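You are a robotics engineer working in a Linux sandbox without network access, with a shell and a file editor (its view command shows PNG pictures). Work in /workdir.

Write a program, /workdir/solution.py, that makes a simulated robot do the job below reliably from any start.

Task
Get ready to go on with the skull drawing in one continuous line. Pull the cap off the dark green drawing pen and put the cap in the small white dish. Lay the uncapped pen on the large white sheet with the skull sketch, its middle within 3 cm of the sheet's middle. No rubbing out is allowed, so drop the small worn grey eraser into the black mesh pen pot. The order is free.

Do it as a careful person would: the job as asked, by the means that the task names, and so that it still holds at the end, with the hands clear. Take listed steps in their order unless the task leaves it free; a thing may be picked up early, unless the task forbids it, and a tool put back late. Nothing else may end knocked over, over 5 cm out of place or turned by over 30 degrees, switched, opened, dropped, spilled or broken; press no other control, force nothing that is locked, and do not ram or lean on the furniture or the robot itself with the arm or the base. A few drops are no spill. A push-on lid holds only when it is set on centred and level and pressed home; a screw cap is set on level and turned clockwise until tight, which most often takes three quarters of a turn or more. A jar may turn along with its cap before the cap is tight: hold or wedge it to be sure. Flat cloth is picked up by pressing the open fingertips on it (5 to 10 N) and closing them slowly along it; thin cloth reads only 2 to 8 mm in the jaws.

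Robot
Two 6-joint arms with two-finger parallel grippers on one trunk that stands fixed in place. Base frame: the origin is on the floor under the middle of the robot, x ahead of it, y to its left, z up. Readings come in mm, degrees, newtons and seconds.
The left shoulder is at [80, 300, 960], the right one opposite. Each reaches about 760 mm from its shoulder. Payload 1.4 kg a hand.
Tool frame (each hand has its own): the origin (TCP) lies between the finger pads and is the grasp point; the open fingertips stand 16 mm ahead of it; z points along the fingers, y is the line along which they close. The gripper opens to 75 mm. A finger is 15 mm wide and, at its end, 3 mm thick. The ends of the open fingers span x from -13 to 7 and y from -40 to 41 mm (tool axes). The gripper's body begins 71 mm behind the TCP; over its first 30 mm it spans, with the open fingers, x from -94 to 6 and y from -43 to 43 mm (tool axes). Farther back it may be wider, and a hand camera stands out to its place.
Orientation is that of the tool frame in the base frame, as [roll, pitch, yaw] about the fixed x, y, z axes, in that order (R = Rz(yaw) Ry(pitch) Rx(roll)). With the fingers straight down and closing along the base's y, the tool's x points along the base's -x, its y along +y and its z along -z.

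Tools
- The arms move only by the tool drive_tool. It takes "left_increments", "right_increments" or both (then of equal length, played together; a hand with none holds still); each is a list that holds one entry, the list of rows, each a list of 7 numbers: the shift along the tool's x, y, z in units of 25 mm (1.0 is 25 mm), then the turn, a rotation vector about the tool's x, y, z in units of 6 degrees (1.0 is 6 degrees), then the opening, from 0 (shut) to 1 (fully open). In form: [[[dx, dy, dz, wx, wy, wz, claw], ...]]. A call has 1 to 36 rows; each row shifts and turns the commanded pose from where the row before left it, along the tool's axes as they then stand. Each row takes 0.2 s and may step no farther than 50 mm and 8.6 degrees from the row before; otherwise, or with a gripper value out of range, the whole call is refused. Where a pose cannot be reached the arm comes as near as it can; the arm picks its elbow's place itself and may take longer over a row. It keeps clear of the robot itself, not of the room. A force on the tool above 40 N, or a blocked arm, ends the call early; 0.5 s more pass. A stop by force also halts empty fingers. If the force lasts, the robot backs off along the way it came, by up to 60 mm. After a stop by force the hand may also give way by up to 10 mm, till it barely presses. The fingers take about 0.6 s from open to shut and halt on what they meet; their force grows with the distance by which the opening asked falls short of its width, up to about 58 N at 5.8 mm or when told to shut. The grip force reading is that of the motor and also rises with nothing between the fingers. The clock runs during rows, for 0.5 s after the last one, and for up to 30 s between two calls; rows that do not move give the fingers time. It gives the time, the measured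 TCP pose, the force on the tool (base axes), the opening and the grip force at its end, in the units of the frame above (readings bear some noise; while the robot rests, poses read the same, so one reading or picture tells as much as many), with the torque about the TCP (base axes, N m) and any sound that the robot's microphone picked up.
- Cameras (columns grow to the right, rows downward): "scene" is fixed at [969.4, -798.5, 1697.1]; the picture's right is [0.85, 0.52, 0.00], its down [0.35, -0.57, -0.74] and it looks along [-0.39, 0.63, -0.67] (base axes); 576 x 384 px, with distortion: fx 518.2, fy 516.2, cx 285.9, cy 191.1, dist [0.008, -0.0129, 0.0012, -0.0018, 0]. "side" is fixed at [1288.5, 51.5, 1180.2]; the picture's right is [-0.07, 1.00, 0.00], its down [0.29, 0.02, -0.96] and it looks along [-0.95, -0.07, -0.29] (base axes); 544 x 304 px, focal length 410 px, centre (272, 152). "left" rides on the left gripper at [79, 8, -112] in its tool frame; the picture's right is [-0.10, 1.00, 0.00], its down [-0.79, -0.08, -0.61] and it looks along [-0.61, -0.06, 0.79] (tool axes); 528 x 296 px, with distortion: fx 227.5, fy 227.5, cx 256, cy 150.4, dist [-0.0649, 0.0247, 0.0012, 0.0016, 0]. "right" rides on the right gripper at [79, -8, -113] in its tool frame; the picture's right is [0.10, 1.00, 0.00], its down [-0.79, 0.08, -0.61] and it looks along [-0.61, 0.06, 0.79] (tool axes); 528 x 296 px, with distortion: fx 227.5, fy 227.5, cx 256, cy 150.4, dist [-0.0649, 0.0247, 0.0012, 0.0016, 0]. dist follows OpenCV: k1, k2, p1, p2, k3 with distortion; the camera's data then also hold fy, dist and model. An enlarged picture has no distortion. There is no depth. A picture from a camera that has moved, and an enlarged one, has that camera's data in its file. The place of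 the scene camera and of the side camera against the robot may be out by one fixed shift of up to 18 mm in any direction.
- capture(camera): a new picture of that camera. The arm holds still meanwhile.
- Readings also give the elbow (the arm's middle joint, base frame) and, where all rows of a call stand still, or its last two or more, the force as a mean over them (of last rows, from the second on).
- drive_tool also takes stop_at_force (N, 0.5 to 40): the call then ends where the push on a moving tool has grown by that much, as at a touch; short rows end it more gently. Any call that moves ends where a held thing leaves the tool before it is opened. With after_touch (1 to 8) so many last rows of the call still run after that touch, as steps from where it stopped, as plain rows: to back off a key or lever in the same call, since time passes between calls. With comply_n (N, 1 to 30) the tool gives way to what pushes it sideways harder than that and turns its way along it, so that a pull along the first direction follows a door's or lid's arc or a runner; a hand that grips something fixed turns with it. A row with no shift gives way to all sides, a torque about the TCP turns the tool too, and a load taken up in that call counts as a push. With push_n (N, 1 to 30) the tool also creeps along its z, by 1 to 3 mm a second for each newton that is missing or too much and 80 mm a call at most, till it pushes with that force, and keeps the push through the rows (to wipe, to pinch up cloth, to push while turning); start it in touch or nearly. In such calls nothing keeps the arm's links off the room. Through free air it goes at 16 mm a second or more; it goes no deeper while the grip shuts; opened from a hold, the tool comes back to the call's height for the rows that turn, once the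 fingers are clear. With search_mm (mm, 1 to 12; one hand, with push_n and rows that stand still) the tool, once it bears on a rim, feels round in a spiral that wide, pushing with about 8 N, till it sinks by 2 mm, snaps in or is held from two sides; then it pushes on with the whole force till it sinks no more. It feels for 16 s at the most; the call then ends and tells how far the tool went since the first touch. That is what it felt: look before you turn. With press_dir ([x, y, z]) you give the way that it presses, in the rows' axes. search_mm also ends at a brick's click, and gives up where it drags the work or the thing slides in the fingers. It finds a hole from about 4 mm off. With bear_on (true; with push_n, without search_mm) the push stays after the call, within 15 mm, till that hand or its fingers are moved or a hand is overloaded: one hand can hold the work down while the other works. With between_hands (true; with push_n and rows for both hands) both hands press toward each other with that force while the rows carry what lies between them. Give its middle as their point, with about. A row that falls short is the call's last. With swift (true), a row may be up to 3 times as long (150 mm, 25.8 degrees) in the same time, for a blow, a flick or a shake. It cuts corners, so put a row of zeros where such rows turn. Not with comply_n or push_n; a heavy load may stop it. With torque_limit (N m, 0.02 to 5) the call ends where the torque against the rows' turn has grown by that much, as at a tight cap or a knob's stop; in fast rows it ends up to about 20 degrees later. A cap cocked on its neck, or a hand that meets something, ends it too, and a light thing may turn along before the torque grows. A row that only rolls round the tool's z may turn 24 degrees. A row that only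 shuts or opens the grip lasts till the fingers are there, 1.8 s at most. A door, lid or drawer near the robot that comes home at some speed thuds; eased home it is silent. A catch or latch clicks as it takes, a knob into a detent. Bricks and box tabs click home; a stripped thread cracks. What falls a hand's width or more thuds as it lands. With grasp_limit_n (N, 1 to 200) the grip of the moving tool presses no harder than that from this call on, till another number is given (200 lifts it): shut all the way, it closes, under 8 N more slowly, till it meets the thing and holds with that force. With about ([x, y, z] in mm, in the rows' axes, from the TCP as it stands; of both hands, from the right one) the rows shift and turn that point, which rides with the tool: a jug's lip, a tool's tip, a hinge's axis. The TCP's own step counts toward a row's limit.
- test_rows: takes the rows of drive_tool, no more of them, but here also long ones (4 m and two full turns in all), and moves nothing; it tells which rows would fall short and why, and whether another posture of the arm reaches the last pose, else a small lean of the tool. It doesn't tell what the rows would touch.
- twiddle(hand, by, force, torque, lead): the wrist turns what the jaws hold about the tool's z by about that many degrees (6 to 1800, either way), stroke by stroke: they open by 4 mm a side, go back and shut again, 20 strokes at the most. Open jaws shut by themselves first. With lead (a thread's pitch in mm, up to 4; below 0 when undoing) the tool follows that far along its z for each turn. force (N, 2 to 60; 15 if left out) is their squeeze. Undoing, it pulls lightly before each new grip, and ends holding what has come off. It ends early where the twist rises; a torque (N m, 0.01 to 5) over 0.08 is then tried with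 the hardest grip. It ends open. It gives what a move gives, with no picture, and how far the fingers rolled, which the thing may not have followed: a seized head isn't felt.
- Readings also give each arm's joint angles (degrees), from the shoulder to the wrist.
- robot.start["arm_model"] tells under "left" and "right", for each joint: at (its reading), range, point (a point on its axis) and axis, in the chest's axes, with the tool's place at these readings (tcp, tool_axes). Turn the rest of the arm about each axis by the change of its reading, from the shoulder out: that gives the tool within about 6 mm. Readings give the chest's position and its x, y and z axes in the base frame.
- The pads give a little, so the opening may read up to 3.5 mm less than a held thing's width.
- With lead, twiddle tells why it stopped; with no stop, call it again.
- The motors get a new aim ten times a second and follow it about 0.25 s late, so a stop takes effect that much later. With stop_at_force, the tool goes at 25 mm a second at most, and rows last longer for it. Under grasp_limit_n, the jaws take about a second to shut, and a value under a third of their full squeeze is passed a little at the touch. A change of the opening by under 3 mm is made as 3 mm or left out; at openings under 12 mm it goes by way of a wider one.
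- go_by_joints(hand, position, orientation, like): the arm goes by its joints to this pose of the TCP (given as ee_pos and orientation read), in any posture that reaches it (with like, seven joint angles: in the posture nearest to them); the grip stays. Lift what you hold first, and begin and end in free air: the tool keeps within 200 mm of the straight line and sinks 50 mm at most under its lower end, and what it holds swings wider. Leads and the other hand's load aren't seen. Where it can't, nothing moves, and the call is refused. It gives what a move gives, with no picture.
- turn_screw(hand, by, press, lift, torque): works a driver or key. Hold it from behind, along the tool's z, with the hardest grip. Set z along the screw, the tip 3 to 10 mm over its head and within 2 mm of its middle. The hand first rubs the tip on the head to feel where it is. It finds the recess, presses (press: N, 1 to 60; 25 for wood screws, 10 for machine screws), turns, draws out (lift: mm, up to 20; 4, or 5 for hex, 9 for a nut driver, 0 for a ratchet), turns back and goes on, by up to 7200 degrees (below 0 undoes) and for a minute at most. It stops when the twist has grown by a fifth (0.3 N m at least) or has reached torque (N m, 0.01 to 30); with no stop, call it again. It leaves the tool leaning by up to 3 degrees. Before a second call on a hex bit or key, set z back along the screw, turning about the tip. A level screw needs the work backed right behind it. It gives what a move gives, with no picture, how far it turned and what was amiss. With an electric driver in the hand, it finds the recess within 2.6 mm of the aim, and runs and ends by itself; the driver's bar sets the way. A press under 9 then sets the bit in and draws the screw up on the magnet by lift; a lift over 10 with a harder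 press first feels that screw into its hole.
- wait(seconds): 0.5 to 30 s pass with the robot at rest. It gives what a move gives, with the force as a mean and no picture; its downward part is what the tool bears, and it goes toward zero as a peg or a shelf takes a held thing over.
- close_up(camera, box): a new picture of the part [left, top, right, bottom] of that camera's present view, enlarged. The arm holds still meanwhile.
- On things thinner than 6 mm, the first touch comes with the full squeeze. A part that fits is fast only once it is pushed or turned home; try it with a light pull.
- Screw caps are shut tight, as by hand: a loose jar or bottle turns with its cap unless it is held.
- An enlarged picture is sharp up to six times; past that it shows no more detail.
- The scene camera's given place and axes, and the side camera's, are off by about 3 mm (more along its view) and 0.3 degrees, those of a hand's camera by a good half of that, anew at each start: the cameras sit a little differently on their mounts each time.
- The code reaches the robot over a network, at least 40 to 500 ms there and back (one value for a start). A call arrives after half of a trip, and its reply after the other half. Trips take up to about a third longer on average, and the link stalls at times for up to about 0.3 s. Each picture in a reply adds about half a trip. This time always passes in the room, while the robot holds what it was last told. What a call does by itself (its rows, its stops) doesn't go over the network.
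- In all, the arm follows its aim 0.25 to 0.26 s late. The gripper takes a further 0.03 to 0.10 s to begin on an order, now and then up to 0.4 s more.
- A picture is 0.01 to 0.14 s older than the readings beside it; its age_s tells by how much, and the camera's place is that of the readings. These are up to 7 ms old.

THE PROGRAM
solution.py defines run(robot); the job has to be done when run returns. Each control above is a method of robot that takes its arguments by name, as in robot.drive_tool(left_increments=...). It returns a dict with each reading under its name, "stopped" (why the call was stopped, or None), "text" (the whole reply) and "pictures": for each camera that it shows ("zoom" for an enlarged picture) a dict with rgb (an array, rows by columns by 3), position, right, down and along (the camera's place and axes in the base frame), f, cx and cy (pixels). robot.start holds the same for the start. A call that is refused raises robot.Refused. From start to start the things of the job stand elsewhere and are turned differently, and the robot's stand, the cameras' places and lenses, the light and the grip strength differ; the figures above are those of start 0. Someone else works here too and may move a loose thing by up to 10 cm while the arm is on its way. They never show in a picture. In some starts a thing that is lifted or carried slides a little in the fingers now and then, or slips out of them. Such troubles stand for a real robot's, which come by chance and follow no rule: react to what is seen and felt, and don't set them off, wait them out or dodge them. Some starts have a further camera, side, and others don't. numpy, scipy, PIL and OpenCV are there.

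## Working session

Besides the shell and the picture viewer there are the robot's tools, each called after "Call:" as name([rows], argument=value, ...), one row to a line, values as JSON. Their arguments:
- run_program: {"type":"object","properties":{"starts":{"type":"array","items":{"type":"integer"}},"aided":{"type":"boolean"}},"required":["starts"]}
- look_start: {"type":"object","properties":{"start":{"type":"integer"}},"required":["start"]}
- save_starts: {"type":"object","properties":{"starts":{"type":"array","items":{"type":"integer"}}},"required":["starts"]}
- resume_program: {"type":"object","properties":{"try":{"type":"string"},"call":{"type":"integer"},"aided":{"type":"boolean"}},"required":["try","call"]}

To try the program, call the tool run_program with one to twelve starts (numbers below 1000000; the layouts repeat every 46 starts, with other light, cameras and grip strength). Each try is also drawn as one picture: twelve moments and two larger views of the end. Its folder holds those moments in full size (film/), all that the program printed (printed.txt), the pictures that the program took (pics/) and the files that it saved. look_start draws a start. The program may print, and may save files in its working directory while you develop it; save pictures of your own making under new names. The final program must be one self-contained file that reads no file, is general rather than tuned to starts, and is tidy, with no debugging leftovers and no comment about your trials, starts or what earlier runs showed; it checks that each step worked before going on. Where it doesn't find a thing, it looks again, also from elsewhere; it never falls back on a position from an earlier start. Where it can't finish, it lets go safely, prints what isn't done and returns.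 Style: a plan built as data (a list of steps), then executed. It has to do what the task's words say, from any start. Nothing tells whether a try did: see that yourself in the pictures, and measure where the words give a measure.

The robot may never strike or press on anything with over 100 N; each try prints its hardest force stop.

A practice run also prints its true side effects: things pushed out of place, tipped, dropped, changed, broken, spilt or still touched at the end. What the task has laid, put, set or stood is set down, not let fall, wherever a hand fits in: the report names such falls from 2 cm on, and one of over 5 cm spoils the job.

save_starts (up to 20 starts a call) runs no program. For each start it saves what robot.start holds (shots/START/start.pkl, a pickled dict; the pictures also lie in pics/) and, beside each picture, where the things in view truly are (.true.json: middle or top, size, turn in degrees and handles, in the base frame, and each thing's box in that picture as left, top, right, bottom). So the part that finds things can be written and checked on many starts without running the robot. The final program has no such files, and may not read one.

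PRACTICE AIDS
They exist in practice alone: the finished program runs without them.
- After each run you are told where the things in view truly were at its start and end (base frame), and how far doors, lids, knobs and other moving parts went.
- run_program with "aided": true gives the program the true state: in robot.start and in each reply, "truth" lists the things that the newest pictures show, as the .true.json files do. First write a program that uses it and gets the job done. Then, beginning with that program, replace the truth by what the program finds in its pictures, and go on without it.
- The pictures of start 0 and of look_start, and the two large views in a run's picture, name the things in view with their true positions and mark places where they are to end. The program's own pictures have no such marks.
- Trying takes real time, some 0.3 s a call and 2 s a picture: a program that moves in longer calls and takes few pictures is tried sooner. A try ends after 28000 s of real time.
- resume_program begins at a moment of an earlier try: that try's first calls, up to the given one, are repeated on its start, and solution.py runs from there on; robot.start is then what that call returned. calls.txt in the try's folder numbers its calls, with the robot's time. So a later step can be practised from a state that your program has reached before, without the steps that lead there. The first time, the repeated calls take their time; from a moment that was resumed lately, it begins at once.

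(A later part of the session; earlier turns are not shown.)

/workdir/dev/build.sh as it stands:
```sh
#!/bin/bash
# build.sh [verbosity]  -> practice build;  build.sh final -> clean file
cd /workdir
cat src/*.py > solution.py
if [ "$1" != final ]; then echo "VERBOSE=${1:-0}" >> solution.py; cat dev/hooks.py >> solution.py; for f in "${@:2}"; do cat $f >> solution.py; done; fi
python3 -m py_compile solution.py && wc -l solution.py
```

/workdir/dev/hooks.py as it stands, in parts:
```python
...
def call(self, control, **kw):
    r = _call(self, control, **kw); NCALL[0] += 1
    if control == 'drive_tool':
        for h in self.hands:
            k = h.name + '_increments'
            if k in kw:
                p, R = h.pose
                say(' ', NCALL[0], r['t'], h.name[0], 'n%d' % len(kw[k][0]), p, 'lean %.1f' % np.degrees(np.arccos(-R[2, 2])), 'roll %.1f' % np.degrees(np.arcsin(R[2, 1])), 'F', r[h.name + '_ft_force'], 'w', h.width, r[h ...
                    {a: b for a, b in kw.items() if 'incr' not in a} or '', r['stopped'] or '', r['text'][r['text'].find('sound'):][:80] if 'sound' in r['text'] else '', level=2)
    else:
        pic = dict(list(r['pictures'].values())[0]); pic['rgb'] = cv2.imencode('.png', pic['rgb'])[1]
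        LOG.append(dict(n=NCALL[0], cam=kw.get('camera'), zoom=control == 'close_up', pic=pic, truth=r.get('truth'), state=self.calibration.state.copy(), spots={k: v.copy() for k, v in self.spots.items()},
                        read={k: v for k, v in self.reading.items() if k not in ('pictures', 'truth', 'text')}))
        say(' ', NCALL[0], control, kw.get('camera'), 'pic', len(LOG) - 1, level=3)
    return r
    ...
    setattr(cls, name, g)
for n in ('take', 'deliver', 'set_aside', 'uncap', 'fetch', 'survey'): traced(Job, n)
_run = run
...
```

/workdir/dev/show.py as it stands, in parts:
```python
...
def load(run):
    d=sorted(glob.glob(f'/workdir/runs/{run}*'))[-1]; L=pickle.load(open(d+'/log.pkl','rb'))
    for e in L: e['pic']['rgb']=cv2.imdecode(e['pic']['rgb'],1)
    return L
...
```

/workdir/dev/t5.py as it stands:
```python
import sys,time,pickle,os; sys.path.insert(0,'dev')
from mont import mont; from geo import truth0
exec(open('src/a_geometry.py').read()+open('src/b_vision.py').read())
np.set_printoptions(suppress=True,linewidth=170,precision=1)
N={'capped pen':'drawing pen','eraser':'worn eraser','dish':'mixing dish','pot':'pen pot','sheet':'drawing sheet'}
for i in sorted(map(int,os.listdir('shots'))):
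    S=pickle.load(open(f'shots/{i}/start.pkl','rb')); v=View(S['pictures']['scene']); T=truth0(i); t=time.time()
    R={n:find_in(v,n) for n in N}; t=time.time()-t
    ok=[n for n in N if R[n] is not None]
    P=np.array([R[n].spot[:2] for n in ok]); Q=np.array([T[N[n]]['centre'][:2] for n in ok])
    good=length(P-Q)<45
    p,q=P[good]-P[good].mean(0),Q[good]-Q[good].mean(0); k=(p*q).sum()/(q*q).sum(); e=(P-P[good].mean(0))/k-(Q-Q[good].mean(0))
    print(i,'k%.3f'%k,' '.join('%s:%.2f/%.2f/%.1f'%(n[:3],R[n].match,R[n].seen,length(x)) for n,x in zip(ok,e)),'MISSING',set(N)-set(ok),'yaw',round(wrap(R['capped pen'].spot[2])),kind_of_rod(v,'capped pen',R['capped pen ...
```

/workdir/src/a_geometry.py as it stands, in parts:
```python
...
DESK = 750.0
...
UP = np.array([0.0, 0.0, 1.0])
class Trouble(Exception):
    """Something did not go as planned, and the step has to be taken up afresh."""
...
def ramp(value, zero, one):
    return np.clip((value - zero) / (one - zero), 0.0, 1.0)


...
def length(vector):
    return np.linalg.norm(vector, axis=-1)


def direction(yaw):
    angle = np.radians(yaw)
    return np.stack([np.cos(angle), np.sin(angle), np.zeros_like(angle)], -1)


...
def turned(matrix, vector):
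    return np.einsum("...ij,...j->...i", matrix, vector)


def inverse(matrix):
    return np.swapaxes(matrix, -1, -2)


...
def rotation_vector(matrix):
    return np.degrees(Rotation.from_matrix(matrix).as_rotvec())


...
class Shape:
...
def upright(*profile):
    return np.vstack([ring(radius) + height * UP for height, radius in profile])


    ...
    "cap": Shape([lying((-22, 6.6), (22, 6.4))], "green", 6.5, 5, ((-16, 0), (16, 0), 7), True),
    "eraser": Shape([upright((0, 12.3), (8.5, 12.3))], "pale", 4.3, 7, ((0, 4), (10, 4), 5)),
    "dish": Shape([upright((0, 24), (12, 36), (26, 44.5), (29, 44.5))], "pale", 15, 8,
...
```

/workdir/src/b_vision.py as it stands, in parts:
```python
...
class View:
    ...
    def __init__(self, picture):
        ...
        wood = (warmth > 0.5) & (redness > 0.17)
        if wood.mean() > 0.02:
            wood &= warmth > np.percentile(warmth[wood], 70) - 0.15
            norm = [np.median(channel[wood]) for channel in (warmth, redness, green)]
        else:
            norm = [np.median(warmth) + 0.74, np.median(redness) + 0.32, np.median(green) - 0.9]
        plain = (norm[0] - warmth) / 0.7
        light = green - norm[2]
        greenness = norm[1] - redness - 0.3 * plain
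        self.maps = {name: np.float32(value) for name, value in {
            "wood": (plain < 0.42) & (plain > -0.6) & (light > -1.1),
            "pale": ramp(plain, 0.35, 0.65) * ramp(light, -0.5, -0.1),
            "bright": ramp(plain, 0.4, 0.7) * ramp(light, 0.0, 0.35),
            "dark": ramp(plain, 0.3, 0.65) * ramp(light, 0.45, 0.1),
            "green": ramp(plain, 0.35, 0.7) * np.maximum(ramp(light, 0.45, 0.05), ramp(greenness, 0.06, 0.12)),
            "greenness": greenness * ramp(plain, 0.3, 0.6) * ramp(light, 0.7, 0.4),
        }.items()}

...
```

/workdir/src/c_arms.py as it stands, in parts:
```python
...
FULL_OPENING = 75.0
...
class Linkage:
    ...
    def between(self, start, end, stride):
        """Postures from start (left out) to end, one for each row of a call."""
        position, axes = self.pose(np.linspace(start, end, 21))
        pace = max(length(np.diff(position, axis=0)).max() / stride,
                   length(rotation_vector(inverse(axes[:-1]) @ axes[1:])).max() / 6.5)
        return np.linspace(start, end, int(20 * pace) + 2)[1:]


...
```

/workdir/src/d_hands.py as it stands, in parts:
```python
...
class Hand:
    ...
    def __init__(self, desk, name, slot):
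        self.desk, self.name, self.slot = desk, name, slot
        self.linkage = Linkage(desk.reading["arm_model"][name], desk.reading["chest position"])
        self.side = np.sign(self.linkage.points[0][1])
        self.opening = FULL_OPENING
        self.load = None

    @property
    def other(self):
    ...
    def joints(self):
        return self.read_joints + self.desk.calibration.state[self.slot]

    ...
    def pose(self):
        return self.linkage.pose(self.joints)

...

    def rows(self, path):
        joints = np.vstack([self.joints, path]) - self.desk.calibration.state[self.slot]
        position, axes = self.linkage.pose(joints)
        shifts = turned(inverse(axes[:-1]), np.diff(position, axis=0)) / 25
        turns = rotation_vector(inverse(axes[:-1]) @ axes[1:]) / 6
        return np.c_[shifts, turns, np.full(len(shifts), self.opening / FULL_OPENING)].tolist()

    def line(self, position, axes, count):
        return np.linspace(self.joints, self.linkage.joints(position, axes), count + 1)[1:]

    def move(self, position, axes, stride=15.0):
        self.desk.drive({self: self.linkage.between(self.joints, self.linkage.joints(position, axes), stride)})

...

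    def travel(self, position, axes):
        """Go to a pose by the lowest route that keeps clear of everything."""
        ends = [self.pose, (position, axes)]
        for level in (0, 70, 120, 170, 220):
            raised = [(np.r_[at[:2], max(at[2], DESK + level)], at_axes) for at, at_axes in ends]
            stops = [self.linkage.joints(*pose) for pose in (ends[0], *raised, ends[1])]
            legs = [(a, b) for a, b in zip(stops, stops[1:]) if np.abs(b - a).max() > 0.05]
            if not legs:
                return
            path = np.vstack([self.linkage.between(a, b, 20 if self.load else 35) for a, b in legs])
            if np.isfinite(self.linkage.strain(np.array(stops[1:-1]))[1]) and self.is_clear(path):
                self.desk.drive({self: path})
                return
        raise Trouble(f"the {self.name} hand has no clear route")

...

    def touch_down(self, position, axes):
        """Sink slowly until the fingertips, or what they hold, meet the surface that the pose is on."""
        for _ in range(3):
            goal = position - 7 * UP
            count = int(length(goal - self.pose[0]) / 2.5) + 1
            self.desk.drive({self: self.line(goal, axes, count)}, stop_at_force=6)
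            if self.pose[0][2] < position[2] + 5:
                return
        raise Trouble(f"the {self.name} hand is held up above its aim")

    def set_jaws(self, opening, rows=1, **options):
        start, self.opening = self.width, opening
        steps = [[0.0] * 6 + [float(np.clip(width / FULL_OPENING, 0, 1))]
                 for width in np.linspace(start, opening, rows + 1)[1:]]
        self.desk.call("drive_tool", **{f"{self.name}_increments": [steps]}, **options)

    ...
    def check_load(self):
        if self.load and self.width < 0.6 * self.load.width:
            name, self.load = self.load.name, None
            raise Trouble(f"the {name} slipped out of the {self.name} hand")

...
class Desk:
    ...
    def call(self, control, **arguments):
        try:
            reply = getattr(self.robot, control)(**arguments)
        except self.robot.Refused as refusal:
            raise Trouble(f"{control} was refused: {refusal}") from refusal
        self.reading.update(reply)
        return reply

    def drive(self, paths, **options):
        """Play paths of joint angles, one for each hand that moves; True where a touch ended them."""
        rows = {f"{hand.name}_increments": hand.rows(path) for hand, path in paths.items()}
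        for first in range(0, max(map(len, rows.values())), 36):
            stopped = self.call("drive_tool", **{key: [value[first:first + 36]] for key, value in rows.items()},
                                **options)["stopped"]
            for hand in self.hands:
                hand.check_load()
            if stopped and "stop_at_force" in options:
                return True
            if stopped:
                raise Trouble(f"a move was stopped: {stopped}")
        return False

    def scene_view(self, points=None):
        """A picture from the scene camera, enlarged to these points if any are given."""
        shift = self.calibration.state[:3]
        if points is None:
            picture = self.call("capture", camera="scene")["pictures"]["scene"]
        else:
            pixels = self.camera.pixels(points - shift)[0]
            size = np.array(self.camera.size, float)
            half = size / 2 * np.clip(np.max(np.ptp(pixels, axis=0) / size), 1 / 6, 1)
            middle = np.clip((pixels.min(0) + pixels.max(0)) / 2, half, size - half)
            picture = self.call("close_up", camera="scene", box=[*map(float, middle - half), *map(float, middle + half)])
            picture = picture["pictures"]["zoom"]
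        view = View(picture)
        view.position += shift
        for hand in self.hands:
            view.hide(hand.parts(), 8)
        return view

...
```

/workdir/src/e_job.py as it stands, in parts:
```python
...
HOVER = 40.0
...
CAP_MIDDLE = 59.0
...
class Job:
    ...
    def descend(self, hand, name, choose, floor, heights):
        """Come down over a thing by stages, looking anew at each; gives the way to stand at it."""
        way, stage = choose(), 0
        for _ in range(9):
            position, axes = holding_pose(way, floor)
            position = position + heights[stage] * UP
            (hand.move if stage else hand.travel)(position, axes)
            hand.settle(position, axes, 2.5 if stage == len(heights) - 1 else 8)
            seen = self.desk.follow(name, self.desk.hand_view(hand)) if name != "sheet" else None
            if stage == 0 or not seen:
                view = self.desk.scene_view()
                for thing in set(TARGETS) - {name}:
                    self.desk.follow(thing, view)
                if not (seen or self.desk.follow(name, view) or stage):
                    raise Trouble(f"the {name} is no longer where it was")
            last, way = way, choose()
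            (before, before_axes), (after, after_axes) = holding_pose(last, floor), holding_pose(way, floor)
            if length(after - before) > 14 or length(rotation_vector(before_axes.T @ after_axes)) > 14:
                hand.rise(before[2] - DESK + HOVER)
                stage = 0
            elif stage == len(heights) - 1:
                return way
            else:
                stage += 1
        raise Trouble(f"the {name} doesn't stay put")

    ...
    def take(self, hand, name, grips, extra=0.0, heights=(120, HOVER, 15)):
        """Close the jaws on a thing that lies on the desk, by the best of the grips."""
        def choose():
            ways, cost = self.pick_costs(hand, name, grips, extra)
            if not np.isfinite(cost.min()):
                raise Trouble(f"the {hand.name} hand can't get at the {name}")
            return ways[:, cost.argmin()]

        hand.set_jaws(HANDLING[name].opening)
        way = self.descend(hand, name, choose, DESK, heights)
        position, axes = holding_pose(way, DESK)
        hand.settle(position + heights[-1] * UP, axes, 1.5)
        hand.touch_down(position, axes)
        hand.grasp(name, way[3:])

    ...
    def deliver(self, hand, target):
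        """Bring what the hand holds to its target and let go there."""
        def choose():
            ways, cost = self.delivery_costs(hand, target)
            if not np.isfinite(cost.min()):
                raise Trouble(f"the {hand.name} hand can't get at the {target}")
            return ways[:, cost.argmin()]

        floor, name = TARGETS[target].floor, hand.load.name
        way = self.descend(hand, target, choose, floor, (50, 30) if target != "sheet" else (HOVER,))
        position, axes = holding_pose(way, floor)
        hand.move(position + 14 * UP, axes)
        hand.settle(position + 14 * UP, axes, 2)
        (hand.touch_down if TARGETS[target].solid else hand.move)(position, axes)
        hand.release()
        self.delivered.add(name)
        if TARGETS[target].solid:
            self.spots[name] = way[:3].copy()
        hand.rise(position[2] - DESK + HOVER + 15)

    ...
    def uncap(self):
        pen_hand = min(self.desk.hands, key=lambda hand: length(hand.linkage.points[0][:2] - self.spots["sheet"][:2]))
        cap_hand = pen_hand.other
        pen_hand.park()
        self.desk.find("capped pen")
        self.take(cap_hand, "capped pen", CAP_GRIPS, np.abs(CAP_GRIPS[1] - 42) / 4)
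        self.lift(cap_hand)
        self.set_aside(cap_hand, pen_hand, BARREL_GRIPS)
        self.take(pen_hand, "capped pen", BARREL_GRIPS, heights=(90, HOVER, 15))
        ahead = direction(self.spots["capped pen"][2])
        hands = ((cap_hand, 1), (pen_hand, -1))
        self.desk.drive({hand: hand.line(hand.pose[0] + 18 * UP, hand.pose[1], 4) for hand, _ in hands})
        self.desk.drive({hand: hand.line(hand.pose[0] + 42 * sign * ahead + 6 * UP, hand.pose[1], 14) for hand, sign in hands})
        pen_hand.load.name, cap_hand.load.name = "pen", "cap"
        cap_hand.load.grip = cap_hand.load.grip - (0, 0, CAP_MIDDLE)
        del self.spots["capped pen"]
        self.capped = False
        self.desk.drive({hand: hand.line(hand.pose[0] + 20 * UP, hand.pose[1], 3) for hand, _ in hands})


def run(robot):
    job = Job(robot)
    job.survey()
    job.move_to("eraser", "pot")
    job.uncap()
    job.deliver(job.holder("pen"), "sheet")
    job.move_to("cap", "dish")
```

```bash
cd /workdir; python3 - <<'E'
p='/workdir/src/b_vision.py'; s=open(p).read()
s=s.replace('''        greenness = norm[1] - redness - 0.3 * plain
''','''        grey = ramp(norm[1] - redness, 0.11, 0.2)
        greenness = norm[1] - redness - 0.3 * plain
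''')
s=s.replace('''"pale": ramp(plain, 0.35, 0.65) * ramp(light, -0.5, -0.1),''','''"pale": grey * ramp(light, -1.0, -0.5),''')
s=s.replace('''"bright": ramp(plain, 0.4, 0.7) * ramp(light, 0.0, 0.35),''','''"bright": grey * ramp(light, -0.05, 0.3),''')
open(p,'w').write(s)
p='/workdir/src/a_geometry.py'; s=open(p).read()
s=s.replace('''Shape([upright((0, 12.3), (8.5, 12.3))], "pale", 4.3, 7,''','''Shape([upright((6, 12.0), (8.5, 12.0))], "bright", 4.3, 7,''')
open(p,'w').write(s)

p='/workdir/src/d_hands.py'; s=open(p).read()
s=s.replace('''        self.opening = FULL_OPENING
        self.load = None
''','''        self.opening = FULL_OPENING
        self.aim = self.read_joints
        self.load = None
''')
a=s.index('    def rows(self, path):'); b=s.index('    def line(')
s=s[:a]+'''    def rows(self, path, keep_lag):
        """Rows for a path of joint angles. The lag of the arm behind its aim is kept, or else let go."""
        lag = np.linspace(1, float(keep_lag), len(path) + 1)[:, None] * (self.aim - self.read_joints)
        aims = np.vstack([self.joints, path]) - self.desk.calibration.state[self.slot] + lag
        self.aim = aims[-1]
        position, axes = self.linkage.pose(aims)
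        shifts = turned(inverse(axes[:-1]), np.diff(position, axis=0)) / 25
        turns = rotation_vector(inverse(axes[:-1]) @ axes[1:]) / 6
        return np.c_[shifts, turns, np.full(len(shifts), self.opening / FULL_OPENING)].tolist()

'''+s[b:]
a=s.index('    def move(self'); b=s.index('    def travel(')
s=s[:a]+'''    def move(self, position, axes, keep_lag=True):
        self.desk.drive({self: self.linkage.between(self.joints, self.linkage.joints(position, axes), 12)}, keep_lag)

    def settle(self, position, axes):
        """Make up for the friction that leaves the soft arm beside its aim; it may stay above it."""
        for _ in range(3):
            at, at_axes = self.pose
            if length((position - at)[:2]) < 2.5 and length(rotation_vector(at_axes.T @ axes)) < 1.5:
                return
            self.move(np.r_[position[:2], min(position[2], at[2])], axes)

    def rise(self, height):
        """Go straight up till the TCP is about this high over the desk."""
        position, axes = self.pose
        if position[2] < DESK + height - 8:
            self.move(np.r_[position[:2], DESK + height + 5], axes, keep_lag=False)

'''+s[b:]
s=s.replace('''                self.desk.drive({self: path})
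''','''                self.desk.drive({self: path}, keep_lag=False)
''')
a=s.index('    def touch_down('); b=s.index('    def set_jaws(')
s=s[:a]+'''    def touch_down(self, position, axes):
        """Sink in short steps till the hand no longer follows: it then rests lightly on what is under it."""
        self.move(position - 3 * UP, axes)
        stalls = 0
        while stalls < 3 and self.pose[0][2] > position[2] - 12:
            at, at_axes = self.pose
            self.move(at - 5 * UP, at_axes)
            stalled = at[2] - self.pose[0][2] < 1.8
            if stalled and at[2] < position[2] + 5:
                return
            stalls += stalled
        raise Trouble(f"the {self.name} hand stops {self.pose[0][2] - position[2]:.0f} mm from where it should touch")

'''+s[b:]
s=s.replace('''        self.load = None
        self.set_jaws(self.width + 14, rows=4)
''','''        """Take the press off, then open slowly and no wider than need be."""
        position, axes = self.pose
        self.move(position + 6 * UP, axes)
        self.load = None
        self.set_jaws(self.width + 14, rows=4)
''')
a=s.index('    def drive(self, paths'); b=s.index('    def scene_view(')
s=s[:a]+'''    def drive(self, paths, keep_lag):
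        """Play paths of joint angles, one for each hand that moves."""
        rows = {f"{hand.name}_increments": hand.rows(path, keep_lag) for hand, path in paths.items()}
        for first in range(0, max(map(len, rows.values())), 36):
            try:
                reply = self.call("drive_tool", **{key: [value[first:first + 36]] for key, value in rows.items()})
                for hand in self.hands:
                    hand.check_load()
                if reply["stopped"]:
                    raise Trouble(f"a move was stopped: {reply['stopped']}")
            except Trouble:
                for hand in paths:
                    hand.aim = hand.read_joints
                raise

'''+s[b:]
open(p,'w').write(s)

p='/workdir/src/e_job.py'; s=open(p).read()
s=s.replace('''            position = position + heights[stage] * UP
            (hand.move if stage else hand.travel)(position, axes)
            hand.settle(position, axes, 2.5 if stage == len(heights) - 1 else 8)
''','''            back = direction(way[2] + way[3]) * way[4] * max(heights[stage] - 55, 0) / 50
            (hand.move if stage else hand.travel)(position + heights[stage] * UP - back, axes)
''')
s=s.replace("hand.settle(position + heights[-1] * UP, axes, 1.5)","hand.settle(position + heights[-1] * UP, axes)")
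s=s.replace("hand.settle(position + 14 * UP, axes, 2)","hand.settle(position + 14 * UP, axes)")
s=s.replace("hand.pose[1], 4) for hand, _ in hands})","hand.pose[1], 4) for hand, _ in hands}, False)")
s=s.replace("for hand, sign in hands})","for hand, sign in hands}, True)").replace("hand.pose[1], 3) for hand, _ in hands})","hand.pose[1], 3) for hand, _ in hands}, False)")
s=s.replace("hand.pose[0] + 18 * UP","hand.pose[0] + 22 * UP")
open(p,'w').write(s)
E
python3 dev/t5.py | cut -c1-150 | head -20; dev/build.sh 0
```

```text
0 k1.004 cap:0.74/1.00/1.5 era:0.84/1.00/2.1 dis:0.73/1.00/0.6 pot:0.75/1.00/0.9 she:0.95/1.00/1.0 MISSING set() yaw -139 pen 0.3
1 k1.025 cap:0.77/1.00/1.9 era:0.79/1.00/1.0 dis:0.70/1.00/0.5 pot:0.71/1.00/1.4 she:0.91/1.00/3.2 MISSING set() yaw -139 pen 0.3
2 k1.002 cap:0.79/1.00/3.4 era:0.76/1.00/1.3 dis:0.61/1.00/7.8 pot:0.73/1.00/4.3 she:0.79/0.84/11.5 MISSING set() yaw -138 capped pen 0.3
3 k1.013 cap:0.78/1.00/1.4 era:0.84/1.00/1.8 dis:0.72/1.00/1.0 pot:0.73/1.00/1.1 she:0.95/0.62/1.7 MISSING set() yaw -138 capped pen 0.3
4 k1.011 cap:0.77/1.00/2.3 era:0.82/1.00/2.2 dis:0.72/1.00/2.6 pot:0.74/1.00/2.3 she:0.96/0.64/0.8 MISSING set() yaw -138 capped pen 0.3
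5 k1.032 cap:0.79/1.00/0.9 era:0.83/1.00/1.3 dis:0.68/1.00/1.7 pot:0.69/1.00/1.3 she:0.89/0.88/1.5 MISSING set() yaw -138 capped pen 0.4
6 k1.006 cap:0.78/1.00/1.2 era:0.82/1.00/1.7 dis:0.70/1.00/1.8 pot:0.75/1.00/0.6 she:0.97/0.86/1.0 MISSING set() yaw -138 capped pen 0.4
7 k1.012 cap:0.79/1.00/1.0 era:0.83/1.00/0.5 dis:0.73/1.00/2.1 pot:0.74/1.00/1.5 she:0.92/0.69/1.7 MISSING set() yaw -138 capped pen 0.3
8 k1.007 cap:0.70/1.00/1.5 era:0.80/1.00/0.8 dis:0.72/1.00/3.2 pot:0.70/1.00/2.6 she:0.95/0.61/3.0 MISSING set() yaw -138 pen 0.3
9 k1.011 cap:0.78/1.00/1.9 era:0.81/1.00/1.5 pot:0.70/1.00/0.3 she:0.94/0.64/0.3 MISSING {'dish'} yaw -138 capped pen 0.3
10 k0.991 cap:0.73/1.00/5.0 era:0.81/1.00/3.4 dis:0.62/1.00/3.0 pot:0.65/1.00/5.4 she:0.93/0.65/7.8 MISSING set() yaw -137 pen 0.4
11 k1.016 cap:0.78/1.00/2.9 era:0.85/1.00/3.7 dis:0.71/1.00/0.9 pot:0.72/1.00/1.6 she:0.94/0.87/0.9 MISSING set() yaw -139 pen 0.4
12 k1.014 cap:0.79/1.00/2.2 era:0.81/1.00/1.3 dis:0.70/1.00/1.5 pot:0.72/1.00/3.9 she:0.94/1.00/1.0 MISSING set() yaw -138 pen 0.3
13 k1.012 cap:0.78/1.00/2.0 era:0.78/1.00/1.8 dis:0.78/1.00/0.9 pot:0.65/1.00/0.7 she:0.96/0.60/0.3 MISSING set() yaw -138 capped pen 0.4
14 k1.010 cap:0.78/1.00/1.0 era:0.81/1.00/1.1 dis:0.63/1.00/0.2 pot:0.73/1.00/0.1 she:0.94/0.96/0.4 MISSING set() yaw -138 capped pen 0.3
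15 k1.021 cap:0.79/1.00/3.6 era:0.84/1.00/3.1 dis:0.67/1.00/1.6 pot:0.63/1.00/1.0 she:0.91/0.86/0.4 MISSING set() yaw -139 capped pen 0.3
16 k1.018 cap:0.70/1.00/1.3 era:0.84/1.00/4.2 dis:0.75/1.00/3.0 pot:0.59/1.00/1.7 she:0.94/0.59/6.5 MISSING set() yaw -137 capped pen 0.4
17 k1.010 cap:0.79/1.00/1.9 era:0.85/1.00/2.9 dis:0.67/1.00/3.7 pot:0.74/1.00/2.5 she:0.94/0.88/3.2 MISSING set() yaw -138 capped pen 0.3
18 k1.009 cap:0.78/1.00/1.7 era:0.83/1.00/1.5 dis:0.72/1.00/0.8 pot:0.75/1.00/1.7 she:0.95/1.00/2.0 MISSING set() yaw -138 pen 0.3
19 k1.012 cap:0.76/1.00/1.2 era:0.82/1.00/1.0 dis:0.71/1.00/0.2 pot:0.76/1.00/2.8 she:0.92/1.00/3.5 MISSING set() yaw -138 pen 0.3
1255 solution.py
```

Call:
run_program(starts=[0], aided=true)

```text
start 0: the program ran to its end; ended at 108 s after 75 calls; force stops 0; side effects: pen/cap is still touched; picture: runs/008_start0/film.png
truly, at the start (base frame, mm): drawing pen middle [411.0, 12.0, 756.0], turned 133.0 degrees; mixing dish middle [247.0, 267.0, 765.0], turned -172.0 degrees; drawing sheet middle [639.0, 209.0, 750.0], its own corners [[390.0, 250.0, 750.0], [679.0, -42.0, 758.0], [890.0, 169.0, 754.0], [593.0, 465.0, 754.0]], 100% lying open; worn eraser middle [601.0, -166.0, 754.0], turned -173.0 degrees; pen pot middle [707.0, -190.0, 799.0], turned -112.0 degrees; blank sheet middle [441.0, 527.0, 750.0], its own corners [[262.0, 500.0, 750.0], [407.0, 349.0, 753.0], [620.0, 555.0, 757.0], [475.0, 706.0, 750.0]], 100% lying open; brown wrapping paper middle [297.0, 514.0, 752.0], its own corners [[133.0, 507.0, 750.0], [330.0, 389.0, 752.0], [475.0, 516.0, 753.0], [217.0, 689.0, 756.0]], 100% lying open; buff packing paper middle [318.0, 542.0, 752.0], its own corners [[117.0, 575.0, 756.0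], [341.0, 357.0, 760.0], [509.0, 515.0, 761.0], [286.0, 745.0, 756.0]], 100% lying open; pen cap middle [367.0, -27.0, 756.0], turned 133.0 degrees; white pastel pencil middle [640.0, 547.0, 754.0], turned -52.0 degrees; model skull middle [782.0, 496.0, 826.0], turned -5.0 degrees
truly, at the end (base frame, mm): drawing pen middle [397.0, 54.0, 787.0], turned 169.0 degrees; mixing dish middle [247.0, 267.0, 765.0], turned -172.0 degrees; drawing sheet middle [639.0, 209.0, 750.0], its own corners [[390.0, 250.0, 750.0], [679.0, -42.0, 758.0], [890.0, 169.0, 754.0], [593.0, 465.0, 754.0]], 100% lying open; worn eraser middle [694.0, -191.0, 767.0], turned -73.0 degrees; pen pot middle [707.0, -190.0, 799.0], turned -112.0 degrees; pen cap middle [383.0, 5.0, 817.0], turned 169.0 degrees; ink bottle cap middle [844.0, 305.0, 803.0], turned -25.0 degrees; ink bottle middle [844.0, 305.0, 778.0], turned -25.0 degrees; graphite pencil middle [805.0, -5.0, 754.0], turned 43.0 degrees; dip pen middle [843.0, -44.0, 754.0], turned 140.0 degrees; white pastel pencil middle [640.0, 547.0, 754.0], turned -52.0 degrees; model skull middle [782.0, 496.0, 826.0], turned -5.0 degrees; blank sheet middle [441.0, 527.0, 750.0], its own corners [[262.0, 500.0, 750.0], [407.0, 349.0, 753.0], [620.0, 555.0, 757.0], [475.0, 706.0, 750.0]], 100% lying open; ink brush middle [890.0, -77.0, 754.0], turned -50.0 degrees; brown wrapping paper middle [297.0, 514.0, 752.0], its own corners [[133.0, 507.0, 750.0], [330.0, 389.0, 752.0], [475.0, 516.0, 753.0], [217.0, 689.0, 756.0]], 100% lying open; buff packing paper middle [318.0, 542.0, 752.0], its own corners [[117.0, 575.0, 756.0], [341.0, 357.0, 760.0], [509.0, 515.0, 761.0], [286.0, 745.0, 756.0]], 100% lying open
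truly, parts that move: turntable plate turns from 0 (shut) to 360 (open) degrees: -0 at the start, -0 to -0 on the way, -0 at the end
!! call 75 deliver the pen slipped out of the left hand
Traceback (most recent call last):
  File "solution.py", line 1251, in run
    try: _run(robot)
         ~~~~^^^^^^^
  File "solution.py", line 1195, in run
    job.deliver(job.holder("pen"), "sheet")
    ~~~~~~~~~~~^^^^^^^^^^^^^^^^^^^^^^^^^^^^
  File "solution.py", line 1242, in g
    try: return f(self, *a, **k)
                ~^^^^^^^^^^^^^^^
  File "solution.py", line 1104, in deliver
    way = self.descend(hand, target, choose, floor, (50, 30) if target != "sheet" else (HOVER,))
  File "solution.py", line 1013, in descend
    (hand.move if stage else hand.travel)(position + heights[stage] * UP - back, axes)
    ~~~~~~~~~~~~~~~~~~~~~~~~~~~~~~~~~~~~~^^^^^^^^^^^^^^^^^^^^^^^^^^^^^^^^^^^^^^^^^^^^^
  File "solution.py", line 784, in travel
    self.desk.drive({self: path}, keep_lag=False)
    ~~~~~~~~~~~~~~~^^^^^^^^^^^^^^^^^^^^^^^^^^^^^^
  File "solution.py", line 870, in drive
    hand.check_load()
    ~~~~~~~~~~~~~~~^^
  File "solution.py", line 832, in check_load
    raise Trouble(f"the {name} slipped out of the {self.name} hand")
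<run_path>.Trouble: the pen slipped out of the left hand

calls 75 pics 30 cpu 9
```

```bash
cd /workdir; cat $(ls -d runs/* | tail -1)/trace.txt | grep -v -E "capture|close_up|see (sheet|dish|pot)" | cut -c1-150 | tail -n +12
```

```text
   see eraser pic 10 [ 596.5 -168.4    0. ] 0.88/1.00 ('true', [601.0, -166.0, 754.0])
take right eraser
  14 13.0 r n1 [ 293.6 -477.9  947.7] lean 3.7 roll 1.6 F [2.1, -2.4, 0.4] w 52.1 0.0   
  15 17.3 r n17 [ 552.3 -134.5  889.3] lean 37.8 roll 0.2 F [0.2, -0.1, 0.5] w 52.1 0.0   
   cal r True [-0.7 -4.8  0.2] s [-7.3 -2.3 -2.1]
   see eraser pic 11 [ 594.6 -171.7    0. ] 0.76/1.00 ('true', [601.0, -166.0, 754.0])
  18 21.0 r n8 [ 589.8 -164.2  809.7] lean 38.4 roll -0.2 F [-4.8, -2.4, 0.5] w 52.1 0.1   
   cal r True [-0.5  1.8  0.1] s [-8.9 -1.7 -3.3]
   see eraser pic 13 [ 594.  -172.9    0. ] 0.74/1.00 ('true', [601.0, -166.0, 754.0])
  20 23.3 r n3 [ 591.2 -167.4  785.7] lean 38.4 roll 0.5 F [-0.9, 0.1, 1.9] w 52.1 0.0   
   cal r True [ 0.3 -0.4  0.2] s [-9.1 -1.6 -3.6]
   see eraser pic 14 [ 595.1 -173.     0. ] 0.67/1.00 ('true', [601.0, -166.0, 754.0])
  22 25.4 r n2 [ 588.6 -168.6  765.5] lean 38.3 roll 0.3 F [-7.5, -3.1, 3.5] w 52.1 0.0   
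  23 26.3 r n1 [ 588.7 -168.6  765.2] lean 38.3 roll 0.3 F [-4.1, -1.0, 5.5] w 52.1 0.4   
  24 29.5 r n1 [ 589.4 -169.2  765.4] lean 38.4 roll -0.2 F [3.6, 4.8, 5.6] w 22.1 16.4 {'grasp_limit_n': 20}  
  25 31.1 r n4 [ 585.3 -170.   802.6] lean 37.8 roll -1.1 F [6.2, 3.7, -3.2] w 22.1 16.2   
deliver right pot
  26 35.4 r n17 [ 692.8 -192.9  910.6] lean 48.7 roll 0.1 F [5.6, 2.8, 2.7] w 22.1 16.5   
   cal r True [-3.5  5.6 -1.1] s [-11.1   0.3  -3.8]
  29 38.0 r n3 [ 689.5 -191.7  881.2] lean 47.6 roll -0.0 F [-0.1, 0.7, 1.5] w 22.1 16.3   
   cal r True [-0.7  0.9  0.3] s [-12.7   2.   -5.1]
  32 40.4 r n2 [ 685.6 -191.8  857.2] lean 47.5 roll -0.0 F [5.9, 1.7, 1.2] w 22.1 17.2   
  33 41.4 r n1 [ 686.4 -191.1  857.9] lean 47.7 roll -0.1 F [-2.9, -0.7, -0.1] w 22.1 16.2   
  34 42.4 r n1 [ 688.8 -191.5  855.2] lean 48.1 roll 0.0 F [-4.5, 0.4, 0.2] w 22.1 16.2   
  35 43.4 r n1 [ 689.6 -191.9  857.7] lean 48.2 roll -0.0 F [-11.5, -2.1, -0.7] w 22.1 16.4   
  36 45.0 r n4 [ 691.7 -191.7  859.1] lean 48.8 roll -0.2 F [-3.4, -0.5, 1.6] w 35.8 0.1   
  37 46.8 r n5 [ 689.3 -191.4  899.4] lean 47.7 roll -0.2 F [-3.1, -0.9, -2.0] w 35.8 0.0   
  38 51.0 r n17 [ 302.6 -479.7  948.7] lean 0.2 roll -0.0 F [3.8, -2.5, 1.6] w 35.8 0.2   
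uncap
   see capped pen pic 19 [ 401.3   11.7 -138.8] 0.73/1.00 ('true', [411.0, 12.0, 756.0])
   see capped pen pic 20 [ 399.7   11.3 -138.8] 0.80/1.00 ('true', [411.0, 12.0, 756.0])
take right capped pen
  41 53.6 r n1 [ 302.3 -479.7  948.7] lean 0.1 roll -0.1 F [4.2, -1.4, 0.8] w 38.6 0.0   
  42 57.3 r n14 [304.1 -73.  884.6] lean 41.4 roll -0.2 F [4.9, 2.6, 0.3] w 38.6 0.0   
   cal r True [-1.5 -3.7 -3. ] s [-13.6   0.9  -4.2]
   see capped pen pic 21 [ 406.    17.4 -137.8] 0.81/1.00 ('true', [411.0, 12.0, 756.0])
  45 61.4 r n9 [348.5 -34.8 809.3] lean 42.1 roll 0.1 F [-2.9, -2.7, 1.5] w 38.6 0.2   
   cal r True [ 0.4  1.8 -0.8] s [-13.5   1.5  -4.7]
   see capped pen pic 23 [ 408.9   19.8 -138.1] 0.80/1.00 ('true', [411.0, 12.0, 756.0])
  47 63.7 r n3 [354.2 -28.4 781.4] lean 42.3 roll -0.2 F [-1.9, -1.4, 2.1] w 38.6 0.1   
   cal r True [ 0.6 -0.  -0.1] s [-13.6   1.7  -4.9]
   see capped pen pic 24 [ 405.9   18.  -138.2] 0.74/1.00 ('true', [411.0, 12.0, 756.0])
  49 65.6 r n1 [354.5 -28.6 781.4] lean 42.3 roll 0.2 F [1.8, 3.0, -1.4] w 38.6 0.0   
  50 66.6 r n1 [350.6 -30.8 778.7] lean 41.6 roll 0.2 F [1.2, 1.6, -1.5] w 38.6 0.0   
  51 67.8 r n2 [352.  -29.9 767.7] lean 42.4 roll 0.1 F [-0.3, 1.1, 3.7] w 38.6 0.1   
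  52 68.9 r n1 [352.1 -29.5 764.9] lean 42.5 roll 0.1 F [-1.2, -1.4, 5.7] w 38.6 0.0   
  53 69.9 r n1 [351.9 -29.4 764.4] lean 42.7 roll 0.1 F [-4.3, -4.3, 11.0] w 38.6 0.0   
  54 71.7 r n1 [355.1 -27.  764.5] lean 43.9 roll -0.1 F [-2.7, -1.6, 6.4] w 15.1 39.2 {'grasp_limit_n': 40}  
  55 73.3 r n4 [353.1 -29.8 806.1] lean 42.9 roll -0.1 F [-0.1, 0.7, -3.2] w 14.9 37.7   
set_aside right left
  56 75.4 r n6 [360.8   9.4 808.2] lean 42.2 roll -0.5 F [-2.9, -2.9, 1.2] w 14.9 37.9   
   cal r True [-1.   0.2  0.3] s [-13.4   1.7  -4.6]
  58 77.6 r n3 [359.1   7.9 780.4] lean 41.4 roll 0.9 F [-3.0, -1.3, 1.4] w 14.9 37.7   
  59 78.8 r n2 [364.4  11.9 766.4] lean 42.8 roll -0.4 F [0.5, 0.4, 2.2] w 14.9 37.1   
  60 79.8 r n1 [366.6  13.5 765.1] lean 43.4 roll -0.9 F [-1.0, -0.7, 3.8] w 15.1 38.5   
take left capped pen
  61 81.0 l n1 [291.1 474.6 948.6] lean 2.5 roll 2.5 F [1.0, 0.5, 0.7] w 37.9 0.1   
  62 86.3 l n22 [393.7 130.6 859.6] lean 36.6 roll 0.5 F [-4.2, 0.1, 1.3] w 37.9 0.0   
   cal l True [0.2 0.7 0.6] s [-12.6   2.   -3.6]
   see capped pen pic 26 [384.7  71.5 254.5] 0.85/0.71 ('true', [397.0, 72.0, 756.0])
  65 89.7 l n6 [392.5  95.2 807.9] lean 37.0 roll -0.0 F [0.3, 0.7, 1.7] w 37.9 0.0   
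   cal l True [ 0.7 -0.9 -2.4] s [-12.7   2.8  -5. ]
   see capped pen pic 28 [385.3  70.7 255. ] 0.85/0.74 ('true', [397.0, 72.0, 756.0])
  67 91.9 l n3 [392.1  93.4 781.6] lean 37.2 roll 0.4 F [0.2, -0.5, 1.3] w 37.9 0.0   
   cal l True [ 0.4 -0.3 -0.7] s [-12.8   3.   -5.5]
   see capped pen pic 29 [385.5  70.5 255. ] 0.87/0.70 ('true', [397.0, 72.0, 756.0])
  69 94.0 l n2 [388.9  94.6 767.3] lean 37.1 roll -0.8 F [-2.4, 1.6, 4.9] w 37.9 0.1   
  70 95.0 l n1 [388.9  94.6 767. ] lean 37.1 roll -0.8 F [-3.3, 2.1, 7.7] w 37.9 0.1   
  71 97.3 l n1 [391.9  93.  766.9] lean 37.5 roll -0.1 F [-2.2, 2.3, 8.5] w 10.8 34.8 {'grasp_limit_n': 40}  
  72 98.9 l n4 [390.2  93.6 783.5] lean 37.5 roll -0.4 F [6.5, -1.9, -2.0] w 10.8 34.1   
  72 98.9 r n4 [367.6  13.7 781.8] lean 43.3 roll -0.7 F [2.2, 2.1, -3.4] w 14.9 37.3   
  73 102.5 l n14 [395.6  94.6 804.4] lean 45.2 roll 1.2 F [-0.9, -11.0, 0.0] w 10.8 35.1   
  73 102.5 r n14 [370.4   5.9 811.7] lean 50.1 roll -2.7 F [4.0, 11.6, -3.6] w 14.9 37.4   
  74 103.9 l n3 [394.   91.1 820.7] lean 46.2 roll 1.2 F [2.3, -1.6, -2.5] w 10.8 35.1   
  74 103.9 r n3 [369.5   7.7 828.5] lean 50.3 roll -2.0 F [-1.4, 0.9, -3.0] w 14.9 37.4   
deliver left sheet
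  75 107.7 l n14 [581.5 195.7 815.2] lean 37.2 roll 0.1 F [2.4, 0.3, -0.5] w 0.0 44.5  stopped in row 12 (left hand): the held thing left the tool; th
!! call 75 deliver the pen slipped out of the left hand
```

```bash
cd /workdir; python3 - <<'E'
p='/workdir/src/e_job.py'; s=open(p).read()
a=s.index('        ahead = direction(self.spots["capped pen"][2])'); b=s.index('def run(robot):')
s=s[:a]+'''        self.pull_apart([cap_hand, pen_hand], direction(self.spots.pop("capped pen")[2]))
        pen_hand.load.name, cap_hand.load.name = "pen", "cap"
        cap_hand.load.grip = cap_hand.load.grip - (0, 0, CAP_MIDDLE)
        self.capped = False

    def pull_apart(self, hands, ahead):
        """Draw the hands apart along the pen till the cap comes off.

        The arms bend a long way before the pull is strong enough, so each step also sets the hands
        straight again. They work high enough to spring back freely when the cap lets go.
        """
        starts, attitudes = zip(*(hand.pose for hand in hands))
        outward = np.array([ahead, -ahead])

        def shift_to(shifts, keep_lag, rows):
            self.desk.drive({hand: hand.line(start + shift, axes, rows)
                             for hand, start, shift, axes in zip(hands, starts, shifts, attitudes)}, keep_lag)
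            return np.array([hand.pose[0] for hand in hands]) - starts

        shifts = shift_to([HOVER * UP] * 2, False, 5)
        for _ in range(14):
            parted = np.sum(shifts * outward)
            if parted > 50:
                shift_to([np.r_[shift[:2], HOVER + 5] for shift in shifts + 10 * outward], False, 8)
                return
            common = np.r_[shifts.mean(0)[:2], shifts[:, 2].max() + 1.5]
            shifts = shift_to(common + (parted / 2 + 11) * outward, True, 3)
        raise Trouble("the cap does not come off")


'''+s[b:]
open(p,'w').write(s)
p='/workdir/dev/hooks.py'; s=open(p).read()
s=s.replace("'F', r[h.name + '_ft_force']","'lag', h.linkage.pose(h.aim)[0] - h.linkage.pose(h.read_joints)[0], 'F', r[h.name + '_ft_force']")
s=s.replace("'fetch', 'survey')","'fetch', 'survey', 'pull_apart')")
open(p,'w').write(s)
E
dev/build.sh 0
```

```text
1274 solution.py
```

Call:
run_program(starts=[0], aided=true)

```text
start 0: the program ran to its end; ended at 130 s after 91 calls; force stops 0; side effects: pen/cap is still touched; picture: runs/009_start0/film.png
truly, at the start (base frame, mm): drawing pen middle [411.0, 12.0, 756.0], turned 133.0 degrees; mixing dish middle [247.0, 267.0, 765.0], turned -172.0 degrees; drawing sheet middle [639.0, 209.0, 750.0], its own corners [[390.0, 250.0, 750.0], [679.0, -42.0, 758.0], [890.0, 169.0, 754.0], [593.0, 465.0, 754.0]], 100% lying open; worn eraser middle [601.0, -166.0, 754.0], turned -173.0 degrees; pen pot middle [707.0, -190.0, 799.0], turned -112.0 degrees; blank sheet middle [441.0, 527.0, 750.0], its own corners [[262.0, 500.0, 750.0], [407.0, 349.0, 753.0], [620.0, 555.0, 757.0], [475.0, 706.0, 750.0]], 100% lying open; brown wrapping paper middle [297.0, 514.0, 752.0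], its own corners [[133.0, 507.0, 750.0], [330.0, 389.0, 752.0], [475.0, 516.0, 753.0], [217.0, 689.0, 756.0]], 100% lying open; buff packing paper middle [318.0, 542.0, 752.0], its own corners [[117.0, 575.0, 756.0], [341.0, 357.0, 760.0], [509.0, 515.0, 761.0], [286.0, 745.0, 756.0]], 100% lying open; pen cap middle [367.0, -27.0, 756.0], turned 133.0 degrees; white pastel pencil middle [640.0, 547.0, 754.0], turned -52.0 degrees; model skull middle [782.0, 496.0, 826.0], turned -5.0 degrees
truly, at the end (base frame, mm): drawing pen middle [638.0, 213.0, 756.0], turned -143.0 degrees; mixing dish middle [247.0, 267.0, 765.0], turned -172.0 degrees; drawing sheet middle [634.0, 206.0, 750.0], its own corners [[384.0, 243.0, 750.0], [676.0, -45.0, 758.0], [885.0, 168.0, 754.0], [585.0, 461.0, 754.0]], 100% lying open; worn eraser middle [703.0, -189.0, 758.0], turned -128.0 degrees; pen pot middle [707.0, -189.0, 799.0], turned -112.0 degrees; pen cap middle [340.0, -87.0, 799.0], turned 169.0 degrees; brown wrapping paper middle [297.0, 514.0, 752.0], its own corners [[133.0, 507.0, 750.0], [330.0, 389.0, 752.0], [475.0, 516.0, 753.0], [217.0, 689.0, 756.0]], 100% lying open; buff packing paper middle [318.0, 542.0, 752.0], its own corners [[117.0, 575.0, 756.0], [341.0, 357.0, 760.0], [509.0, 515.0, 761.0], [286.0, 745.0, 756.0]], 100% lying open; blank sheet middle [441.0, 527.0, 750.0], its own corners [[262.0, 500.0, 750.0], [407.0, 349.0, 753.0], [620.0, 555.0, 757.0], [475.0, 706.0, 750.0]], 100% lying open; white pastel pencil middle [640.0, 547.0, 754.0], turned -52.0 degrees; turntable plate middle [594.0, 764.0, 788.0], turned to -0.0 degrees (shut 0.0, open 360.0); model turntable middle [594.0, 764.0, 765.0], turned -45.0 degrees
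truly, parts that move: turntable plate turns from 0 (shut) to 360 (open) degrees: -0 at the start, -0 to -0 on the way, -0 at the end
!! call 91 deliver the right hand can't get at the dish
Traceback (most recent call last):
  File "solution.py", line 1270, in run
    try: _run(robot)
         ~~~~^^^^^^^
  File "solution.py", line 1215, in run
    job.move_to("cap", "dish")
    ~~~~~~~~~~~^^^^^^^^^^^^^^^
  File "solution.py", line 1147, in move_to
    self.deliver(hand, target)
    ~~~~~~~~~~~~^^^^^^^^^^^^^^
  File "solution.py", line 1261, in g
    try: return f(self, *a, **k)
                ~^^^^^^^^^^^^^^^
  File "solution.py", line 1104, in deliver
    way = self.descend(hand, target, choose, floor, (50, 30) if target != "sheet" else (HOVER,))
  File "solution.py", line 1009, in descend
    way, stage = choose(), 0
                 ~~~~~~^^
  File "solution.py", line 1100, in choose
    raise Trouble(f"the {hand.name} hand can't get at the {target}")
<run_path>.Trouble: the right hand can't get at the dish

calls 91 pics 31 cpu 9
```

```bash
cd /workdir; cat $(ls -d runs/* | tail -1)/trace.txt | grep -v -E "capture|close_up" | cut -c1-150 | sed -n '/pull_apart/,$p'
```

```text
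pull_apart
  72 98.6 l n5 [391.7  95.5 799.9] lean 37.8 roll -0.5 lag [ 2.8 -0.5  7.3] F [0.3, 0.5, -3.6] w 10.8 34.1   
  72 98.6 r n5 [369.3  14.1 799.4] lean 43.5 roll -1.2 lag [1.5 0.5 5.8] F [0.0, 0.8, -1.9] w 14.4 31.1   
  73 100.1 l n3 [393.5  96.1 807.1] lean 38.7 roll 0.1 lag [4.6 9.6 3. ] F [2.4, -3.6, -1.4] w 10.8 34.2   
  73 100.1 r n3 [369.3  11.7 807.5] lean 44.7 roll -1.8 lag [-1.8 -7.6 -1.3] F [3.6, 5.1, -0.9] w 14.4 31.3   
  74 101.4 l n3 [394.2  97.8 814.2] lean 39.8 roll 0.3 lag [ 6.6 18.4 -0.5] F [0.9, -5.6, -1.8] w 10.8 33.9   
  74 101.4 r n3 [369.7  11.  816.4] lean 46.4 roll -2.3 lag [ -5.1 -17.3  -9.3] F [4.2, 8.0, -2.0] w 14.4 30.9   
  75 102.9 l n3 [394.8  98.5 823.2] lean 39.8 roll 0.2 lag [ 8.5 28.4 -3.7] F [-3.4, -7.1, -1.1] w 10.8 34.3   
  75 102.9 r n3 [371.   10.  825.4] lean 46.6 roll -2.5 lag [ -9.9 -26.7 -16.9] F [2.5, 8.0, -2.1] w 14.4 30.6   
  76 104.3 l n3 [395.6  99.4 832.7] lean 40.0 roll -0.3 lag [10.6 38.3 -7.1] F [-7.2, -8.6, -1.2] w 10.8 33.6   
  76 104.3 r n3 [371.    9.1 835. ] lean 46.1 roll -2.3 lag [-14.3 -36.5 -24.5] F [1.9, 10.0, -2.1] w 14.4 31.3   
  77 105.7 l n3 [397.5  99.  842.6] lean 40.0 roll 0.2 lag [ 11.3  49.6 -10.6] F [2.9, -12.5, -1.6] w 10.8 33.8   
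  77 105.7 r n3 [370.8   8.1 844.3] lean 46.0 roll -2.5 lag [-18.5 -46.2 -31.6] F [2.2, 10.3, -3.2] w 14.4 31.8   
  78 107.1 l n3 [397.8 100.4 850.9] lean 40.0 roll 0.5 lag [ 12.5  59.5 -12.8] F [-2.8, -14.2, -1.0] w 10.8 33.8   
  78 107.1 r n3 [371.2   7.8 852.8] lean 46.2 roll -2.8 lag [-22.8 -56.6 -37.7] F [1.1, 11.1, -2.9] w 14.4 30.9   
  79 108.5 l n3 [398.8 101.2 859.4] lean 39.8 roll 0.1 lag [ 13.   69.9 -14.7] F [-3.9, -14.8, -1.7] w 10.8 33.8   
  79 108.5 r n3 [371.7   7.6 861.3] lean 46.1 roll -2.3 lag [-27.9 -67.2 -42.9] F [5.7, 16.6, -3.4] w 14.4 31.3   
  80 109.9 l n3 [399.5 101.8 867.5] lean 39.7 roll 0.2 lag [ 13.5  80.7 -15.9] F [-3.6, -18.3, 0.1] w 10.8 33.9   
  80 109.9 r n3 [372.1   7.2 869.3] lean 46.3 roll -2.4 lag [-32.8 -77.7 -47.6] F [5.0, 18.2, -4.1] w 14.4 31.1   
  81 111.8 l n3 [416.1 194.5 859.1] lean 21.4 roll -2.4 lag [-0.1 -0.9  1.8] F [2.7, -0.3, -1.2] w 10.8 33.7   
  81 111.8 r n3 [331.5 -79.9 830.3] lean 25.8 roll 4.0 lag [-0.5 -1.4  0.6] F [2.6, 1.4, -0.7] w 14.2 34.6   
  82 114.2 l n8 [419.5 203.9 814.7] lean 36.9 roll 0.3 lag [-0.6  0.2 -2.7] F [-4.6, -1.6, 1.2] w 10.8 34.3   
  82 114.2 r n8 [327.1 -90.8 807.6] lean 43.0 roll -1.5 lag [1.7 1.1 2.5] F [3.2, 1.6, -1.4] w 14.2 34.1   
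deliver left sheet
  83 117.3 l n11 [609.3 223.3 810.5] lean 36.9 roll 0.1 lag [ 4.2  2.6 -2.9] F [-9.9, -0.4, 0.1] w 10.8 34.0   
   see dish pic 30 [237.5 266.7   0. ] 0.74/1.00 ('true', [247.0, 267.0, 765.0])
   see pot pic 30 [ 697.1 -189.6    0. ] 0.72/1.00 ('true', [707.0, -189.0, 799.0])
   see sheet pic 30 [630.7 205.8 135. ] 0.96/0.90 ('true', [639.0, 209.0, 750.0])
  85 119.1 l n3 [615.8 224.4 782.9] lean 36.9 roll 0.1 lag [ 3.1  2.8 -4.4] F [-5.3, -0.6, 0.5] w 10.8 34.0   
  86 120.3 l n2 [621.5 224.9 770.9] lean 37.9 roll 1.0 lag [ -3.5   2.3 -10.5] F [4.1, 0.0, 0.9] w 10.8 34.1   
  87 121.3 l n1 [622.7 224.8 770.8] lean 38.2 roll 1.2 lag [ -4.8   2.4 -15.5] F [-2.9, -1.0, 3.4] w 10.8 34.4   
  88 122.3 l n1 [622.5 225.1 771.3] lean 38.3 roll 1.1 lag [-4.5  2.1 -9.9] F [-4.3, 0.3, 1.5] w 10.8 34.2   
  89 123.9 l n4 [622.4 226.  771.2] lean 38.1 roll 0.9 lag [-4.3  1.2 -9.9] F [1.3, -0.9, 1.7] w 25.2 0.1   
  90 125.7 l n5 [620.  226.  816.6] lean 37.4 roll 0.2 lag [ 2.4  0.1 11.1] F [9.5, 0.1, -2.8] w 25.2 0.1   
  91 129.4 l n14 [302.4 479.8 947.9] lean 0.3 roll -0.3 lag [-2.4  0.1  2.1] F [3.1, 3.5, -1.6] w 25.2 0.0   
deliver right dish
!! call 91 deliver the right hand can't get at the dish
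```

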